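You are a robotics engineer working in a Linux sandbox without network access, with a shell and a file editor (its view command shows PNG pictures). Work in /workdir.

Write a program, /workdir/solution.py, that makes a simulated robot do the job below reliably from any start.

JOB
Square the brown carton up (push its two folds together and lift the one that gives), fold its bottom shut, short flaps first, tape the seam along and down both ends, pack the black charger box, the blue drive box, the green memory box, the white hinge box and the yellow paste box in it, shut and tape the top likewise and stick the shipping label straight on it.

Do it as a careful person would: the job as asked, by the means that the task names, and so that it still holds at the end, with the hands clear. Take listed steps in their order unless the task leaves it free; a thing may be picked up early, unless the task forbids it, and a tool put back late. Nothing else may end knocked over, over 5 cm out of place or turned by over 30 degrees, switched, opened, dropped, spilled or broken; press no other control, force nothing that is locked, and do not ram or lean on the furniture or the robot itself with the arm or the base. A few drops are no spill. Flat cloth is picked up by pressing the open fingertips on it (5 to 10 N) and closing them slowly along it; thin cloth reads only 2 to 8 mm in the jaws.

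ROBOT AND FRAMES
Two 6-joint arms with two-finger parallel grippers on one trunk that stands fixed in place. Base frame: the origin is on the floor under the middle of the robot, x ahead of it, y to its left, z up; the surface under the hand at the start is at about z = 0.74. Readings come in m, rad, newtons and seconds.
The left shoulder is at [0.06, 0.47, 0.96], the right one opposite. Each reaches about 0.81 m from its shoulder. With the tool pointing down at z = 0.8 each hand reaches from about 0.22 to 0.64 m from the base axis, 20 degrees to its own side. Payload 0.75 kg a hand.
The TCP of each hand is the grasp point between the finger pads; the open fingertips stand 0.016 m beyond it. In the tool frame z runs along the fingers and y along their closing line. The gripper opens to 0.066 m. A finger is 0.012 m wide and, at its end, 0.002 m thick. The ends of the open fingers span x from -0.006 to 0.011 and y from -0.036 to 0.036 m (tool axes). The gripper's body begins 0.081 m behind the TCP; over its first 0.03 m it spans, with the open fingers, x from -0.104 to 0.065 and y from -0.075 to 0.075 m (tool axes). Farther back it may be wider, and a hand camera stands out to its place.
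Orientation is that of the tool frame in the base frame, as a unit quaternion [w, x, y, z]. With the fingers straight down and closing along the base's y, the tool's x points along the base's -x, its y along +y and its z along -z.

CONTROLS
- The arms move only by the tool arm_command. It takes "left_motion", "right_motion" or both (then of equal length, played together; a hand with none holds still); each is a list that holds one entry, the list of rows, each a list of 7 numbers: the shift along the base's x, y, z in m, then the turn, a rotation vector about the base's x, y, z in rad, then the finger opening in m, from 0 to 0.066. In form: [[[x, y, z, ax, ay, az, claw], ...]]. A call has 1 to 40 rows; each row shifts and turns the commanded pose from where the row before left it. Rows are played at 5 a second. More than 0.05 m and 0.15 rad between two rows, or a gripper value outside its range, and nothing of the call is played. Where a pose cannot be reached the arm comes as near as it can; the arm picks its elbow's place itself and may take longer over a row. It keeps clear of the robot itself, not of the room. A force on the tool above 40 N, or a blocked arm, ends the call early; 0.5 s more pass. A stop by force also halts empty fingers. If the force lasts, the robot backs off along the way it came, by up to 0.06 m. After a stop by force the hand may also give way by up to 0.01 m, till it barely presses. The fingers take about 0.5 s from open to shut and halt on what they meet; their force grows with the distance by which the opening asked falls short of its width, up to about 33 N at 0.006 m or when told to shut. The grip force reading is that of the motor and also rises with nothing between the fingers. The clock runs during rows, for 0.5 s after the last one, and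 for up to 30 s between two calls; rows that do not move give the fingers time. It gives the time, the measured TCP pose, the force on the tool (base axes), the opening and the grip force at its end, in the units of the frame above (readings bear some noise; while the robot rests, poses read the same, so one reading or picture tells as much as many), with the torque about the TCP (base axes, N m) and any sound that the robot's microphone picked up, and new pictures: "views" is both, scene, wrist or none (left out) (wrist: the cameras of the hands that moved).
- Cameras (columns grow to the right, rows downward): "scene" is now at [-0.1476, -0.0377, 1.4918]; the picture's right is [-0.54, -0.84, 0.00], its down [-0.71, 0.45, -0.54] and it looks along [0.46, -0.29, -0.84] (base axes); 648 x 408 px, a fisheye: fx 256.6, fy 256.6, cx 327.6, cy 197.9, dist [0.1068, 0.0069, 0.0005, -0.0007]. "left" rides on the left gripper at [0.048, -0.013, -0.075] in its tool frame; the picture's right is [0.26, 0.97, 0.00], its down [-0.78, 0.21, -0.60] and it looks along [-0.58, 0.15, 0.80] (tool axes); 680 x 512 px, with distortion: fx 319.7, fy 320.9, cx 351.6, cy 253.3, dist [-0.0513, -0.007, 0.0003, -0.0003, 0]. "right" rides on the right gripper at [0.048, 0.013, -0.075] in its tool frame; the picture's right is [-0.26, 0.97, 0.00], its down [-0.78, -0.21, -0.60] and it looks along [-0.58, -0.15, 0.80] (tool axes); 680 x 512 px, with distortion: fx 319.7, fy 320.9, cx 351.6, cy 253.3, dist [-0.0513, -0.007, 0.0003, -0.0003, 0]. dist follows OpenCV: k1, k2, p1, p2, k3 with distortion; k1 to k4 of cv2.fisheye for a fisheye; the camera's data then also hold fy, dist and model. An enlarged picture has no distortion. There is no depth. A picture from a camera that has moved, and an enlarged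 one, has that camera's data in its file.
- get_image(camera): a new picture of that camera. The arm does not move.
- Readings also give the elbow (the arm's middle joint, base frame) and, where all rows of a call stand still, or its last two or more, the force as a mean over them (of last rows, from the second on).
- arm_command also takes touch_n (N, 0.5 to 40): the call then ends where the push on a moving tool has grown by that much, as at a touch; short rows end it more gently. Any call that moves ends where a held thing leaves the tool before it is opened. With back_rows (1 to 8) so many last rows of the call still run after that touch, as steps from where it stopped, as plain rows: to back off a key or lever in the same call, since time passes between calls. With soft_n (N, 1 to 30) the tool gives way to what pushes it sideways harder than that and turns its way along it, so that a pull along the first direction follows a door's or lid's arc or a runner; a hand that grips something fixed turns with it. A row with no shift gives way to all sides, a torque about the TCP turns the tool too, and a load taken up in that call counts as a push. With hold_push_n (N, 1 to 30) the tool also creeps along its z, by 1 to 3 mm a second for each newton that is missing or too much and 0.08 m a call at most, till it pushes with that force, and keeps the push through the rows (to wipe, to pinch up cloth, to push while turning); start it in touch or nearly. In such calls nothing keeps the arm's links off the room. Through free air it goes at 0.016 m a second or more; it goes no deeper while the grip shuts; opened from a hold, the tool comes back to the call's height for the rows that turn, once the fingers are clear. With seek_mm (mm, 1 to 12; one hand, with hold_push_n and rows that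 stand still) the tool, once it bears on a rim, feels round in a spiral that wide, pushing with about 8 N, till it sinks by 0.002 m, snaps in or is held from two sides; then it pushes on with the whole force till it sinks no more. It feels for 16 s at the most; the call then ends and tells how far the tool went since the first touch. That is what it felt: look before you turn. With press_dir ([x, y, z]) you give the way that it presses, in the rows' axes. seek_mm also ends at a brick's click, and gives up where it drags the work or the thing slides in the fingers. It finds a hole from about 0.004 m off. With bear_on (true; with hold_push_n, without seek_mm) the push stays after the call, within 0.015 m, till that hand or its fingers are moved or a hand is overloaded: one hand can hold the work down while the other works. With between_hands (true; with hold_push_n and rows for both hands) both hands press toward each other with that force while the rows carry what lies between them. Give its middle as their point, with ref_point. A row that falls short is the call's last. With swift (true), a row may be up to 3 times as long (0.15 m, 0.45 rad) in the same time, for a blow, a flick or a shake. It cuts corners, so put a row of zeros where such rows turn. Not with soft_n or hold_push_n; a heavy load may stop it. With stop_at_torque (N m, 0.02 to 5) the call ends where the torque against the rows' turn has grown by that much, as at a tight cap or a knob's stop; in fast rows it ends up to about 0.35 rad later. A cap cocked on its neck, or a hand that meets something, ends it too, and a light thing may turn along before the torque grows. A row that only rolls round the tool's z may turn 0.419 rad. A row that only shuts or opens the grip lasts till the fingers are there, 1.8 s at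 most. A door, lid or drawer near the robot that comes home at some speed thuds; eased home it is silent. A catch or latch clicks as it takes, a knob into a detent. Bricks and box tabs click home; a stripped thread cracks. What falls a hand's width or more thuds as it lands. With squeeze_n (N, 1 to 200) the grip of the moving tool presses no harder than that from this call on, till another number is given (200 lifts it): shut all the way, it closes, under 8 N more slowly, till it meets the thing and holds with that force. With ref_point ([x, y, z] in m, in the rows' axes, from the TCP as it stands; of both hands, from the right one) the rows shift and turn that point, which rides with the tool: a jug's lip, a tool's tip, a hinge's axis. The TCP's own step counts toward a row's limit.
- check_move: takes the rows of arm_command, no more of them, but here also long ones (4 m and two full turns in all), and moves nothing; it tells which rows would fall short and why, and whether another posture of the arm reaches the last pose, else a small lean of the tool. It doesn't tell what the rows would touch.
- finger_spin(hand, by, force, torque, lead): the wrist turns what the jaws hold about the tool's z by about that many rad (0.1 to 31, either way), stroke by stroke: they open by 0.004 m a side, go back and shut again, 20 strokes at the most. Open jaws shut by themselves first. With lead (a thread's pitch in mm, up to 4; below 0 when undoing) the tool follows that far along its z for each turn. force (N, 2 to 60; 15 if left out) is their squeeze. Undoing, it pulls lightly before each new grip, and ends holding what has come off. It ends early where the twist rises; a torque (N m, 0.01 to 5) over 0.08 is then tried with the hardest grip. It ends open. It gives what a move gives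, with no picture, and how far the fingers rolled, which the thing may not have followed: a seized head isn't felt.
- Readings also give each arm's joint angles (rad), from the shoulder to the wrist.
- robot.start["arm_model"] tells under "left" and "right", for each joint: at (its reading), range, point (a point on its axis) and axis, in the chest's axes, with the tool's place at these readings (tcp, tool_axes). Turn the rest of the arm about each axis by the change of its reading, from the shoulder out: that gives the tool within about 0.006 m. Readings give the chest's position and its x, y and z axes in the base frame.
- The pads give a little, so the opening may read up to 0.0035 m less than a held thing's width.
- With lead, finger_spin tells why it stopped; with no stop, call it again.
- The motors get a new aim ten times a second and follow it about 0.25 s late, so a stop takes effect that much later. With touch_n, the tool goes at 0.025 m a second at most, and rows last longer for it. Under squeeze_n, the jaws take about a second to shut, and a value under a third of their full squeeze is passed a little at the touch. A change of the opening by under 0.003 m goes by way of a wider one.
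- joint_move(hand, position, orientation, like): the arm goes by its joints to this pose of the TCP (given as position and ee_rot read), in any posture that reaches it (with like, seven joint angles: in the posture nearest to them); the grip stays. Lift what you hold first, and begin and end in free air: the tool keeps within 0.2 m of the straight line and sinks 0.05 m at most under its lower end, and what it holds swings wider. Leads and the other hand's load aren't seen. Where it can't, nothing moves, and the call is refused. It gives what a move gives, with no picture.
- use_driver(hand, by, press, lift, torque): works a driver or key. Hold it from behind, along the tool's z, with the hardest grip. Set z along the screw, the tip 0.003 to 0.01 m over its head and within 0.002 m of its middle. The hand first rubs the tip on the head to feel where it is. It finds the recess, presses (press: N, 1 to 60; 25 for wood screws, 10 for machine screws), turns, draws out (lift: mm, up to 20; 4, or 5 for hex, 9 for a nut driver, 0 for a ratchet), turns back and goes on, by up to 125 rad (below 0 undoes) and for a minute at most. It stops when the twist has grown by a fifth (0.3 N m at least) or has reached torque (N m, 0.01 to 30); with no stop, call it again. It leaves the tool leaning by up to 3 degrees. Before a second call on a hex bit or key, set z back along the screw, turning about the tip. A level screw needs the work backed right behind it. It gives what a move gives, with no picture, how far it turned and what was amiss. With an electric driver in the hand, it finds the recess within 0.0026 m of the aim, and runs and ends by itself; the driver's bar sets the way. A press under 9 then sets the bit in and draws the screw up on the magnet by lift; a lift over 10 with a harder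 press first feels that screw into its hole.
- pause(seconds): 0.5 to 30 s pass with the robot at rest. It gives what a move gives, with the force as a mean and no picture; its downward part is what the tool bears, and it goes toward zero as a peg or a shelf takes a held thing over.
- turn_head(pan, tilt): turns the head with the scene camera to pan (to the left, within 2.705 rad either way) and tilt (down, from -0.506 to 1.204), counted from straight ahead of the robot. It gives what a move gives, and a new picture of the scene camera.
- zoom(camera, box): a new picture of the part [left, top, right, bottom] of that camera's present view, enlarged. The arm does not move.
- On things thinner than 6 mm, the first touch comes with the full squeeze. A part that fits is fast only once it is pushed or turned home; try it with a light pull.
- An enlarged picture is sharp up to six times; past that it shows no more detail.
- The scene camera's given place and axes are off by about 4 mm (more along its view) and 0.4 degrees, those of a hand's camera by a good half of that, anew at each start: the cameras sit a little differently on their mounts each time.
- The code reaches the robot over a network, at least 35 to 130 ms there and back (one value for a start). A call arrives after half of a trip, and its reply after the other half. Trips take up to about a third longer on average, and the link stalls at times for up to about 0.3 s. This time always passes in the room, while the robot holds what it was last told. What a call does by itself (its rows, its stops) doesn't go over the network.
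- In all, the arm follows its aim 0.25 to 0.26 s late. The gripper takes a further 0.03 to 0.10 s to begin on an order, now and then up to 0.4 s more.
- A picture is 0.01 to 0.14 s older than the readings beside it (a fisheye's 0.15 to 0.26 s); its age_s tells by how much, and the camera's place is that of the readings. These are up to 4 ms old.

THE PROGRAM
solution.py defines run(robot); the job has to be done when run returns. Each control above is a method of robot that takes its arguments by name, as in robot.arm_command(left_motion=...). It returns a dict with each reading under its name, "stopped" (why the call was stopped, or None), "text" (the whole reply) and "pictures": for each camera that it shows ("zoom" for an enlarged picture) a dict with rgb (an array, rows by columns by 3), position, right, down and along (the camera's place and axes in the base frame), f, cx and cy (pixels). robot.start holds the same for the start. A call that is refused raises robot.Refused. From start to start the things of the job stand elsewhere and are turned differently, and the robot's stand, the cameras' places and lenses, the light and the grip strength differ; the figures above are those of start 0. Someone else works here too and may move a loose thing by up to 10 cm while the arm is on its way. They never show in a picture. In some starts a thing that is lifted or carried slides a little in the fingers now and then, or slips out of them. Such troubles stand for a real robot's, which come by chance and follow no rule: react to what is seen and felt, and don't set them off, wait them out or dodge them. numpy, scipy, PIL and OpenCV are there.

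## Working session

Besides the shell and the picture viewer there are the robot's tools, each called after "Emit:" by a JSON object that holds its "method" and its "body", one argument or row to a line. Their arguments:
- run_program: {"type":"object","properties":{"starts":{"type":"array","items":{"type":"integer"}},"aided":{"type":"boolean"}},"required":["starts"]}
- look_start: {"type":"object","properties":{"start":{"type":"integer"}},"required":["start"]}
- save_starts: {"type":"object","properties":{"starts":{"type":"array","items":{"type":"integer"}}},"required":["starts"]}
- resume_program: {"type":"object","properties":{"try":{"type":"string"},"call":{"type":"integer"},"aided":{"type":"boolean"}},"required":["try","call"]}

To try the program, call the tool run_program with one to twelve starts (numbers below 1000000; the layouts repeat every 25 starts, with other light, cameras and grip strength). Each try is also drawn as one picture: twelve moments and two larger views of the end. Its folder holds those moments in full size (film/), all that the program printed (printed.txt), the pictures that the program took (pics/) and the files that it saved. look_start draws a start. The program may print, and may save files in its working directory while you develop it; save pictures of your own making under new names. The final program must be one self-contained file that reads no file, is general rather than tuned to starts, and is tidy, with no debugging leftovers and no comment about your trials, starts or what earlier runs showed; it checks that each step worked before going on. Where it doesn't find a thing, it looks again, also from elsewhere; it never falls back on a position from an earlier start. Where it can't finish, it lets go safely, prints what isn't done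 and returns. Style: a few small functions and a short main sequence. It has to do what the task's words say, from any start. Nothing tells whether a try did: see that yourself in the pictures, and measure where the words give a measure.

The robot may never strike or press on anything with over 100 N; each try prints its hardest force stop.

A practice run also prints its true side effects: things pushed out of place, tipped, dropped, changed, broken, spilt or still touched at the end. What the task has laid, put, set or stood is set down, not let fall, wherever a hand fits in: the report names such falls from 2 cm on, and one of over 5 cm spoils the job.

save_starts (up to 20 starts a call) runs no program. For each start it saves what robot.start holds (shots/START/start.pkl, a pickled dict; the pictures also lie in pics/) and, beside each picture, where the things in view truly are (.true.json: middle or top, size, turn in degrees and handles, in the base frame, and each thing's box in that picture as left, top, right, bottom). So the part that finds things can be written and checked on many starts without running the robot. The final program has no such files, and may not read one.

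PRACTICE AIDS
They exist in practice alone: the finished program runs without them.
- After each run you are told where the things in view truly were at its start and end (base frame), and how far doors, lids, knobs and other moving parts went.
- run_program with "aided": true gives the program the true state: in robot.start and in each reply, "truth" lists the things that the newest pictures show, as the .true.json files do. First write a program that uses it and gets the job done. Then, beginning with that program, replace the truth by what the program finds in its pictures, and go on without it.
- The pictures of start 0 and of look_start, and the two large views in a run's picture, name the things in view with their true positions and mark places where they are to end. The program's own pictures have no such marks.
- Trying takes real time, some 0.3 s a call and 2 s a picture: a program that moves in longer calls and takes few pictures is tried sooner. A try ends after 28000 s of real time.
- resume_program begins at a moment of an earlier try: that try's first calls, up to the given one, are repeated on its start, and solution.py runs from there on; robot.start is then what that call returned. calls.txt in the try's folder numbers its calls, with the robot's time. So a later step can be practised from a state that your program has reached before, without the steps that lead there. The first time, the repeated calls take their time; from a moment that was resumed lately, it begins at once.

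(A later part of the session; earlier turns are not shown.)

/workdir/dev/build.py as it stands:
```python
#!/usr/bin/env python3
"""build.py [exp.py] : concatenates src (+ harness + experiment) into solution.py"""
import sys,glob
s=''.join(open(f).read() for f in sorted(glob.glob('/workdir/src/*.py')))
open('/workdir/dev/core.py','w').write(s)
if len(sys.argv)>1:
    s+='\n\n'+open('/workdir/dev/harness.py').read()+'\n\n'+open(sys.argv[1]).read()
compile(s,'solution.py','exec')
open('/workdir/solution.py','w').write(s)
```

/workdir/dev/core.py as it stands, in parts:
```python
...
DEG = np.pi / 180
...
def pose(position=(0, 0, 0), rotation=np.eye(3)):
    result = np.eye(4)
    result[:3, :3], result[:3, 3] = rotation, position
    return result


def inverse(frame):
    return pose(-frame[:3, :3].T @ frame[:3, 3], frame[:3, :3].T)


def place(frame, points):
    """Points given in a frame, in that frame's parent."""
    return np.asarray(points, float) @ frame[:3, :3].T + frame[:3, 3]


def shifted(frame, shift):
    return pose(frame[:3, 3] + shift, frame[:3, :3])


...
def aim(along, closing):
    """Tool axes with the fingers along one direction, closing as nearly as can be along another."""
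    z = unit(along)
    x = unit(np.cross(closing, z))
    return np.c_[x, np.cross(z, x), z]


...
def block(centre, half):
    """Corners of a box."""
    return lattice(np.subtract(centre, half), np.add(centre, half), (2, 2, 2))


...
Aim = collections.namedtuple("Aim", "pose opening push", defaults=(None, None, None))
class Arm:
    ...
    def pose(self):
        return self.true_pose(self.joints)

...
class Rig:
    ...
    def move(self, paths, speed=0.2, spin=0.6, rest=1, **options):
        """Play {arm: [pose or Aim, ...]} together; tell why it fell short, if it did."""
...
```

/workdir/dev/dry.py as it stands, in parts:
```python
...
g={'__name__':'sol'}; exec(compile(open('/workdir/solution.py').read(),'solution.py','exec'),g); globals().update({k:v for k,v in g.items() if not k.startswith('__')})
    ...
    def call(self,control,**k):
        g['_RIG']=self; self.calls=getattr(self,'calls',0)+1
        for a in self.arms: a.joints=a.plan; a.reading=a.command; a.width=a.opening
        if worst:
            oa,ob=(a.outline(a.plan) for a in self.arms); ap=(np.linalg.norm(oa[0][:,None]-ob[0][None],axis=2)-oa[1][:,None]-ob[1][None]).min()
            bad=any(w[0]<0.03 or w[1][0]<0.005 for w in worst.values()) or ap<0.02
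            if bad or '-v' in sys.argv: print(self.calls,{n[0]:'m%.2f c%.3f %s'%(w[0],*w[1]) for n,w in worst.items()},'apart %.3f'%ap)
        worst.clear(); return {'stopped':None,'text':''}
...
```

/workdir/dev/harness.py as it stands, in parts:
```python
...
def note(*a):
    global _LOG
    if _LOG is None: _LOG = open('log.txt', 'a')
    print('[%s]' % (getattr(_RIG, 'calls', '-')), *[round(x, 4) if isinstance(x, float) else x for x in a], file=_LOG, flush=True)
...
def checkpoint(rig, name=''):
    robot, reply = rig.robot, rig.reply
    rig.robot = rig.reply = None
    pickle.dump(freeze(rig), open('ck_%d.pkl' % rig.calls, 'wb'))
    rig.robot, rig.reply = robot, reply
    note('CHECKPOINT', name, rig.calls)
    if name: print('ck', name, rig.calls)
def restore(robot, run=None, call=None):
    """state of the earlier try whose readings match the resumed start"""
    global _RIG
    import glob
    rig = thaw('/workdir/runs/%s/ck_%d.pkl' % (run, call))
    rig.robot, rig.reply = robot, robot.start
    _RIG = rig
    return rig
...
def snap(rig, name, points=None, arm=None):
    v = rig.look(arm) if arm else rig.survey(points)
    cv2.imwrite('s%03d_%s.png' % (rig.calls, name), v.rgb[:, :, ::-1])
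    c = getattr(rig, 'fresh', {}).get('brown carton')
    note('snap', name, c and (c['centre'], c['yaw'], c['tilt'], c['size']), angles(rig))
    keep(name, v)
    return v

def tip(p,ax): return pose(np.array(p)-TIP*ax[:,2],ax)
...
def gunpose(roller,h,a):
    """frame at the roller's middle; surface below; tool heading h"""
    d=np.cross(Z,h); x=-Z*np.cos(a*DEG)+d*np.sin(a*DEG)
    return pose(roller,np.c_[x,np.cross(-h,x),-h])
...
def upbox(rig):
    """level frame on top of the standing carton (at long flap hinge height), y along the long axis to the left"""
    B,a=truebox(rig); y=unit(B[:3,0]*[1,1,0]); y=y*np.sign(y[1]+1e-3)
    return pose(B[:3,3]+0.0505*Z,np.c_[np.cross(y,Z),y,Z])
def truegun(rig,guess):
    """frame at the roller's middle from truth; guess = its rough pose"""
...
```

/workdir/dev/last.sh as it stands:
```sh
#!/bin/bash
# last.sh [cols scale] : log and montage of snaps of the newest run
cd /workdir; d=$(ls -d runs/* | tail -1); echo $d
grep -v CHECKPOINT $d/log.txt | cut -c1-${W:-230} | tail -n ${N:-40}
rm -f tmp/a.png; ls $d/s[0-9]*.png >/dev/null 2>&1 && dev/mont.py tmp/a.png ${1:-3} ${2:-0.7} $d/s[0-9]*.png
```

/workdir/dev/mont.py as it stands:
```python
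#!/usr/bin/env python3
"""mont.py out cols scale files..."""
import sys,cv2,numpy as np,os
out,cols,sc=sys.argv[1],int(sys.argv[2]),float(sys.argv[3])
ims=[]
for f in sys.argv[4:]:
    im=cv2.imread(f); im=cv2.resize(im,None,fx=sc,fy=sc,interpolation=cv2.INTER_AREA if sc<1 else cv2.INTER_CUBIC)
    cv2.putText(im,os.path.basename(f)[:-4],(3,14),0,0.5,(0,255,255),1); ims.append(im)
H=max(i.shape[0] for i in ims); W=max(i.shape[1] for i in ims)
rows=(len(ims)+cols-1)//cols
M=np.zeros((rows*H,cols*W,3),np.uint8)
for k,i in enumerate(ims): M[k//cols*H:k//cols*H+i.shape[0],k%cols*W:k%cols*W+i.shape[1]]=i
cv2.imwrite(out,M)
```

View /workdir/tmp/a.png

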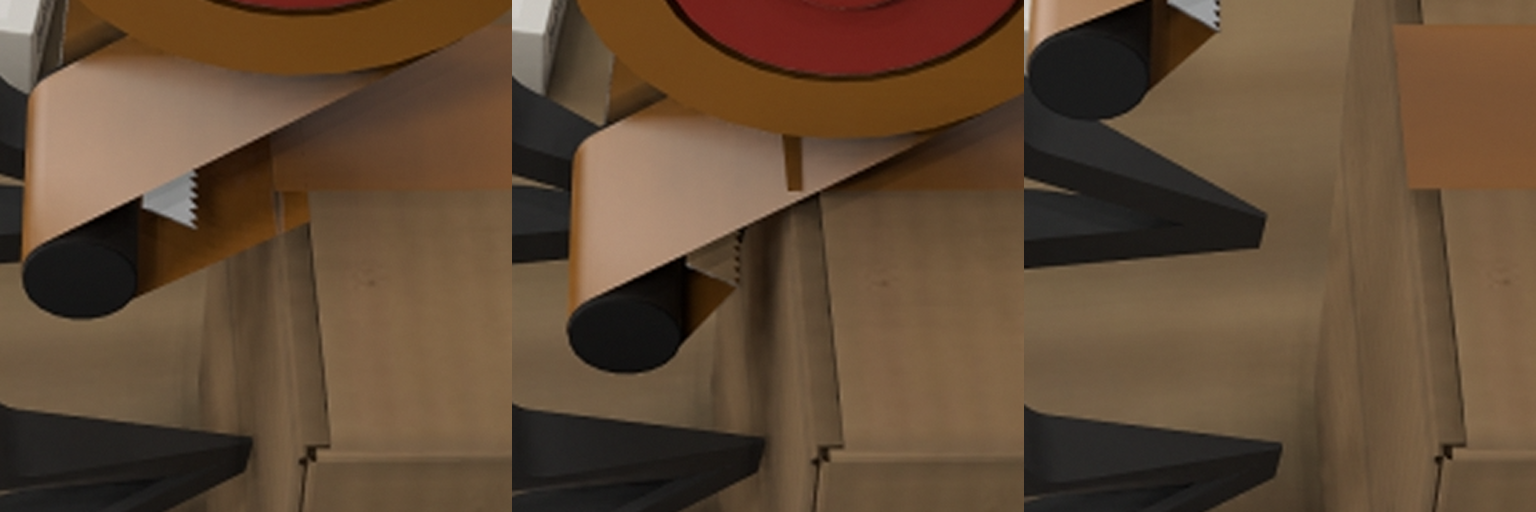

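```bash
cd /workdir
cat > dev/e.py <<'EOF'
def run(robot):
    rig=restore(robot,'039_start19',127); L,R=rig.arms
    U=upbox(rig); W=U[:3,:3]
    hold=inverse(truegun(rig,R.pose@inverse(rig.hold)))@R.pose; rig.hold=hold
    d=U[:3,1]; h=np.cross(d,Z)
    at=lambda y,z,a,fy=0,fz=0: Aim(gunpose(place(U,[0,y,z]),h,a)@hold,None,fy*d-fz*Z)
    V=block(place(U,[0,-0.13,-0.01]),[0.04,0.06,0.05])
    def see(n):
        snap(rig,n,V); g=inverse(upbox(rig))@truegun(rig,R.pose@inverse(hold)); note('ROLLER',g[:3,3]*1000,np.arctan2(g[1,0],-g[2,0])/DEG,'F',R.force@W,'T',rig.tq)
    def go(*a,**k):
        rig.move({R:list(a)},speed=0.03,rest=2,**k); rig.tq=np.array(rig.reply.get('right_wrist_torque',[0,0,0]))@W
    rig.move({L:[Aim(shifted(L.goal,-0.004*Z),None,-15*Z-2*d)]})
    rig.move({R:[at(-0.18,-0.03,25),at(-0.16,-0.06,40),at(-0.145,-0.06,40)]},speed=0.06,rest=0)
    for z,f in ((-0.06,2),(-0.05,4),(-0.04,6),(-0.03,8),(-0.02,10)):
        go(at(-0.134,z,40,f),at(-0.134,z+0.01,40,f)); see('b')
    checkpoint(rig,'wall')
EOF
dev/build.py dev/e.py; dev/dry.py
```

```text
dry ok
```

Emit:
{"method": "resume_program", "body": {
  "try": "039_start19",
  "call": 127,
  "aided": true
}}

```text
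start 19: the program ran to its end; ended at 335 s after 12 calls; force stops 0; side effects: sp carton back bottom is still touched; sp carton front bottom is still touched; sp gun is still touched; picture: runs/043_start19/film.png
truly, at the start (base frame, m): brown carton middle [0.46, -0.025, 0.742], turned -90.0 degrees; black charger box middle [0.313, 0.214, 0.758], turned -87.0 degrees; brown carton inside top [0.415, -0.025, 0.833], turned -90.0 degrees; blue drive box middle [0.425, 0.274, 0.751], turned 50.0 degrees; green memory box middle [0.642, 0.118, 0.749], turned -72.0 degrees; white hinge box middle [0.668, -0.095, 0.754], turned 164.0 degrees; yellow paste box middle [0.648, -0.287, 0.751], turned -82.0 degrees; shipping label middle [0.558, 0.25, 0.815], turned -90.0 degrees; brown carton back bottom flap middle [0.364, -0.205, 0.752], turned to 0.0 degrees (shut 90.0, open 0.0); label feeder middle [0.581, 0.25, 0.777], turned -90.0 degrees; brown carton back wall middle [0.46, -0.205, 0.752], turned to 178.0 degrees (shut 90.0, open 0.0); brown carton front bottom flap middle [0.364, -0.025, 0.742], turned to 0.0 degrees (shut 90.0, open 0.0); brown carton left bottom flap middle [0.368, 0.005, 0.749], turned to 0.0 degrees (shut 90.0, open 0.0); lithium cell middle [0.396, 0.393, 0.755], turned 90.0 degrees; lithium cell middle [0.434, 0.393, 0.755], turned -90.0 degrees; brown carton left wall middle [0.46, 0.005, 0.749], turned to 2.0 degrees (shut 90.0, open 0.0)
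truly, at the end (base frame, m): brown carton middle [0.338, -0.099, 0.881], turned -96.0 degrees; black charger box middle [0.313, 0.214, 0.758], turned -87.0 degrees; brown carton inside top [0.429, -0.108, 0.926], turned -96.0 degrees; blue drive box middle [0.425, 0.274, 0.751], turned 50.0 degrees; green memory box middle [0.642, 0.118, 0.749], turned -72.0 degrees; white hinge box middle [0.668, -0.095, 0.754], turned 164.0 degrees; yellow paste box middle [0.648, -0.287, 0.751], turned -82.0 degrees; shipping label middle [0.558, 0.25, 0.815], turned -90.0 degrees; brown carton left bottom flap middle [0.437, -0.032, 0.928], turned to 90.0 degrees (shut 90.0, open 0.0); brown carton left wall middle [0.442, 0.013, 0.881], turned to 89.9 degrees (shut 90.0, open 0.0); brown carton back bottom flap middle [0.475, -0.113, 0.932], turned to 90.1 degrees (shut 90.0, open 0.0); brown carton front bottom flap middle [0.383, -0.103, 0.932], turned to 90.3 degrees (shut 90.0, open 0.0); red tape gun middle [0.397, -0.363, 0.984], turned 88.0 degrees; brown carton back wall middle [0.52, -0.118, 0.881], turned to 90.1 degrees (shut 90.0, open 0.0); brown carton right bottom flap middle [0.421, -0.184, 0.928], turned to 90.0 degrees (shut 90.0, open 0.0); brown carton front top flap middle [0.339, -0.099, 0.785], turned to 1.2 degrees (shut 90.0, open 0.0)
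truly, parts that move: brown carton back bottom flap turns from 90 (shut) to 0 (open) degrees: 0 at the start, 0 to 90.1 on the way, 90.1 at the end; brown carton back wall turns from 90 (shut) to 0 (open) degrees: 178 at the start, 90.1 to 178 on the way, 90.1 at the end; brown carton front bottom flap turns from 90 (shut) to 0 (open) degrees: 0 at the start, 0 to 90.3 on the way, 90.3 at the end; brown carton left bottom flap turns from 90 (shut) to 0 (open) degrees: 0 at the start, 0 to 90 on the way, 90 at the end; brown carton left wall turns from 90 (shut) to 0 (open) degrees: 2 at the start, 2 to 89.9 on the way, 89.9 at the end; brown carton right bottom flap turns from 90 (shut) to 0 (open) degrees: 89.6 at the start, 89.6 to 90 on the way, 90 at the end; brown carton left top flap turns from 90 (shut) to 0 (open) degrees: -0 at the start, -0 to -0 on the way, -0 at the end; brown carton front top flap turns from 90 (shut) to 0 (open) degrees: 1.2 at the start, 1.2 to 1.2 on the way, 1.2 at the end
ck wall 139
```

```bash
cd /workdir; W=160 N=70 dev/last.sh 5 0.48 | grep -v "] snap\|truegun\|] way\|route"
```

```text
runs/043_start19
[127] box [ 0.429 -0.109  0.881] [ 0.1    0.995 -0.   ] [-0. -0. -1.] 89.8
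[128] t322  L p[ 0.436 -0.037  0.946] e[-2  0  0] r0.2 F[ 1  0 13] w65.6  
[129] t326  R p[ 0.408 -0.413  0.997] e[-2  1  0] r0.2 F[ 0 -1 -3] w21.7 [-0.1 -0.4  2.4  1.2  0.5 -0.4] 
[130] t328  R p[ 0.41  -0.403  1.005] e[-2  0 -3] r0.8 F[ 0 -3 -6] w21.7  
[131] box [ 0.429 -0.108  0.881] [ 0.1    0.995 -0.   ] [-0. -0. -1.] 89.9
[131] ROLLER [   0.456 -136.464  -60.973] 38.0412 F [ 0.242 -3.393 -6.4  ] T [-0.521 -0.113  0.02 ]
[132] t330  R p[ 0.41  -0.4    1.014] e[-2  2 -3] r1.3 F[ 0 -3 -7] w21.7  
[133] box [ 0.429 -0.108  0.881] [ 0.1    0.995 -0.   ] [-0. -0. -1.] 89.9
[133] ROLLER [  -1.04  -137.492  -55.036] 36.6453 F [ 0.242 -3.393 -7.2  ] T [-0.674 -0.098  0.1  ]
[134] t332  R p[ 0.408 -0.397  1.025] e[-3  5 -3] r1.8 F[ 0 -5 -7] w21.9   heard: rip
[135] box [ 0.429 -0.108  0.881] [ 0.1    0.995 -0.   ] [-0. -0. -1.] 89.9
[135] ROLLER [  -5.455 -136.513  -46.27 ] 36.0633 F [ 0.941 -5.332 -7.3  ] T [-0.729 -0.044  0.14 ]
[136] t333  R p[ 0.407 -0.394  1.034] e[-4  8 -4] r2.4 F[ 0 -5 -8] w21.9  
[137] box [ 0.429 -0.108  0.881] [ 0.1    0.995 -0.   ] [-0. -0. -1.] 89.9
[137] ROLLER [  -8.189 -135.785  -39.962] 35.2615 F [ 0.283 -4.796 -8.1  ] T [-0.856 -0.086  0.02 ]
[138] t335  R p[ 0.406 -0.391  1.043] e[-5 11 -4] r2.8 F[ 1 -6 -8] w22.4   heard: rip
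[139] box [ 0.429 -0.108  0.881] [ 0.1    0.995 -0.   ] [-0. -0. -1.] 89.9
[139] ROLLER [ -10.778 -135.912  -33.795] 33.9105 F [ 1.419 -6.088 -8.1  ] T [-0.942 -0.125  0.03 ]
```

View /workdir/tmp/a.png

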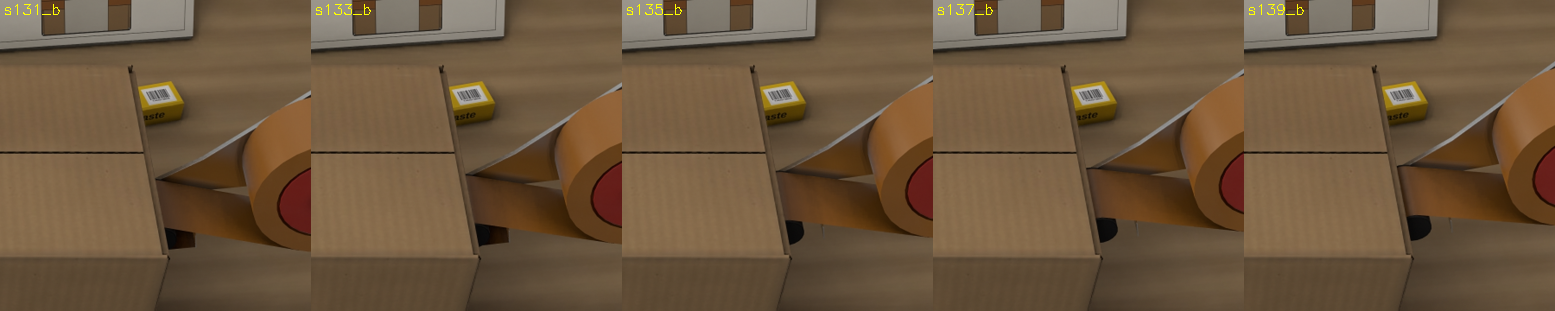

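```bash
cd /workdir
cat > dev/e.py <<'EOF'
def run(robot):
    rig=restore(robot,'035_start19',91); L,R=rig.arms
    U=upbox(rig); W=U[:3,:3]
    def flap(arm,phi,r,f,off=0):
        tilt=min(50,155-phi)
        s=arm.side; a=phi*DEG; along=np.array([0,-s*np.sin(a),np.cos(a)]); out=np.array([0,s*np.cos(a),np.sin(a)])
        ax=aim([0,-s*np.sin(tilt*DEG),-np.cos(tilt*DEG)],s*X)
        reach=0.006*abs(ax[:,0]@out)
        return Aim(U@tip(np.array([0,s*0.12,-0.0035])+r*along+(0.0035+reach+off)*out,ax),None,W@(-f*out))
    box=block([0.44,-0.1,0.88],[0.12,0.2,0.14])
    def back():
        rig.move({arm:[flap(arm,p,0.058,0) for p in (115,90,60)] for arm in rig.arms},speed=0.12,rest=2); snap(rig,'d',box)
    def fold():
        rig.move({arm:[flap(arm,p,0.055,2.5) for p in (90,115,135)] for arm in rig.arms},speed=0.12,rest=2); snap(rig,'c',box)
    rig.call('pause',seconds=30); back()
    fold(); back(); fold(); back()
    fold(); rig.call('pause',seconds=30); rig.call('pause',seconds=30); back()
EOF
dev/build.py dev/e.py; dev/dry.py
```

```text
dry ok
```

Emit:
{"method": "resume_program", "body": {
  "try": "035_start19",
  "call": 91,
  "aided": true
}}

```text
start 19: the program ran to its end; ended at 321 s after 17 calls; force stops 0; side effects: none; picture: runs/044_start19/film.png
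truly, at the start (base frame, m): brown carton middle [0.46, -0.025, 0.742], turned -90.0 degrees; black charger box middle [0.313, 0.214, 0.758], turned -87.0 degrees; brown carton inside top [0.415, -0.025, 0.833], turned -90.0 degrees; blue drive box middle [0.425, 0.274, 0.751], turned 50.0 degrees; green memory box middle [0.642, 0.118, 0.749], turned -72.0 degrees; white hinge box middle [0.668, -0.095, 0.754], turned 164.0 degrees; yellow paste box middle [0.648, -0.287, 0.751], turned -82.0 degrees; shipping label middle [0.558, 0.25, 0.815], turned -90.0 degrees; brown carton back bottom flap middle [0.364, -0.205, 0.752], turned to 0.0 degrees (shut 90.0, open 0.0); label feeder middle [0.581, 0.25, 0.777], turned -90.0 degrees; brown carton back wall middle [0.46, -0.205, 0.752], turned to 178.0 degrees (shut 90.0, open 0.0); brown carton front bottom flap middle [0.364, -0.025, 0.742], turned to 0.0 degrees (shut 90.0, open 0.0); brown carton left bottom flap middle [0.368, 0.005, 0.749], turned to 0.0 degrees (shut 90.0, open 0.0); lithium cell middle [0.396, 0.393, 0.755], turned 90.0 degrees; lithium cell middle [0.434, 0.393, 0.755], turned -90.0 degrees; brown carton left wall middle [0.46, 0.005, 0.749], turned to 2.0 degrees (shut 90.0, open 0.0)
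truly, at the end (base frame, m): brown carton middle [0.341, -0.092, 0.881], turned -91.0 degrees; black charger box middle [0.313, 0.214, 0.758], turned -87.0 degrees; blue drive box middle [0.425, 0.274, 0.751], turned 50.0 degrees; green memory box middle [0.642, 0.118, 0.749], turned -72.0 degrees; white hinge box middle [0.668, -0.095, 0.754], turned 164.0 degrees; yellow paste box middle [0.648, -0.287, 0.751], turned -82.0 degrees; shipping label middle [0.558, 0.25, 0.815], turned -90.0 degrees; brown carton right bottom flap middle [0.432, -0.171, 0.937], turned to 78.8 degrees (shut 90.0, open 0.0); brown carton left bottom flap middle [0.433, -0.017, 0.938], turned to 77.6 degrees (shut 90.0, open 0.0); brown carton right wall middle [0.432, -0.216, 0.881], turned to 89.3 degrees (shut 90.0, open 0.0); brown carton left wall middle [0.434, 0.028, 0.881], turned to 89.3 degrees (shut 90.0, open 0.0); brown carton back bottom flap middle [0.525, -0.096, 0.978], turned to 0.0 degrees (shut 90.0, open 0.0); brown carton front bottom flap middle [0.341, -0.092, 0.978], turned to 0.1 degrees (shut 90.0, open 0.0); brown carton back wall middle [0.525, -0.096, 0.881], turned to 90.7 degrees (shut 90.0, open 0.0); brown carton right top flap middle [0.431, -0.216, 0.789], turned to 0.0 degrees (shut 90.0, open 0.0); brown carton left top flap middle [0.434, 0.028, 0.789], turned to -0.0 degrees (shut 90.0, open 0.0)
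truly, parts that move: brown carton back bottom flap turns from 90 (shut) to 0 (open) degrees: 0 at the start, 0 to 0 on the way, 0 at the end; brown carton back wall turns from 90 (shut) to 0 (open) degrees: 178 at the start, 88.7 to 178 on the way, 90.7 at the end; brown carton front bottom flap turns from 90 (shut) to 0 (open) degrees: 0 at the start, 0 to 0.1 on the way, 0.1 at the end; brown carton left bottom flap turns from 90 (shut) to 0 (open) degrees: 0 at the start, 0 to 128.5 on the way, 77.6 at the end; brown carton left wall turns from 90 (shut) to 0 (open) degrees: 2 at the start, 2 to 91.3 on the way, 89.3 at the end; brown carton right wall turns from 90 (shut) to 0 (open) degrees: 91.3 at the start, 89.3 to 91.3 on the way, 89.3 at the end; brown carton right bottom flap turns from 90 (shut) to 0 (open) degrees: 0 at the start, 0 to 129.8 on the way, 78.8 at the end; brown carton left top flap turns from 90 (shut) to 0 (open) degrees: -0 at the start, -0 to -0 on the way, -0 at the end
```

```bash
cd /workdir; grep "] snap" $(ls -d runs/* | tail -1)/log.txt | sed 's/(.*)//' | cut -c1-60
```

```text
[94] snap d  {'rbf': 77, 'lbf': 76, 'rw': 89, 'lw': 89, 'bbf
[96] snap c  {'rbf': 128, 'lbf': 127, 'lw': 89, 'rw': 89, 'b
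[98] snap d  {'rbf': 77, 'lbf': 76, 'rw': 89, 'lw': 89, 'bbf
[100] snap c  {'rbf': 128, 'lbf': 127, 'rw': 89, 'lw': 89, '
[102] snap d  {'rbf': 77, 'lbf': 76, 'rw': 89, 'lw': 89, 'bb
[104] snap c  {'rbf': 129, 'lbf': 127, 'rw': 89, 'lw': 89, '
[108] snap d  {'rbf': 78, 'lbf': 77, 'rw': 89, 'lw': 89, 'bb
```

```bash
cd /workdir; ls; ls src dev; wc -l src/* dev/*.py
```

```text
dev
pics
runs
shots
solution.py
src
start0
tmp
dev:
__pycache__
build.py
calib_start.py
core.py
dry.py
dv.py
e.py
exp1.py
fiterr.py
harness.py
kin.py
last.sh
lib0.py
mont.py
pickposes.py
sfm.py

src:
10_geometry.py
20_robot.py
30_calibrate.py
  171 src/10_geometry.py
  275 src/20_robot.py
  124 src/30_calibrate.py
    9 dev/build.py
   23 dev/calib_start.py
  570 dev/core.py
   27 dev/dry.py
   31 dev/dv.py
   17 dev/e.py
   47 dev/exp1.py
   44 dev/fiterr.py
  142 dev/harness.py
   30 dev/kin.py
   46 dev/lib0.py
   13 dev/mont.py
   39 dev/pickposes.py
   83 dev/sfm.py
 1691 total
```

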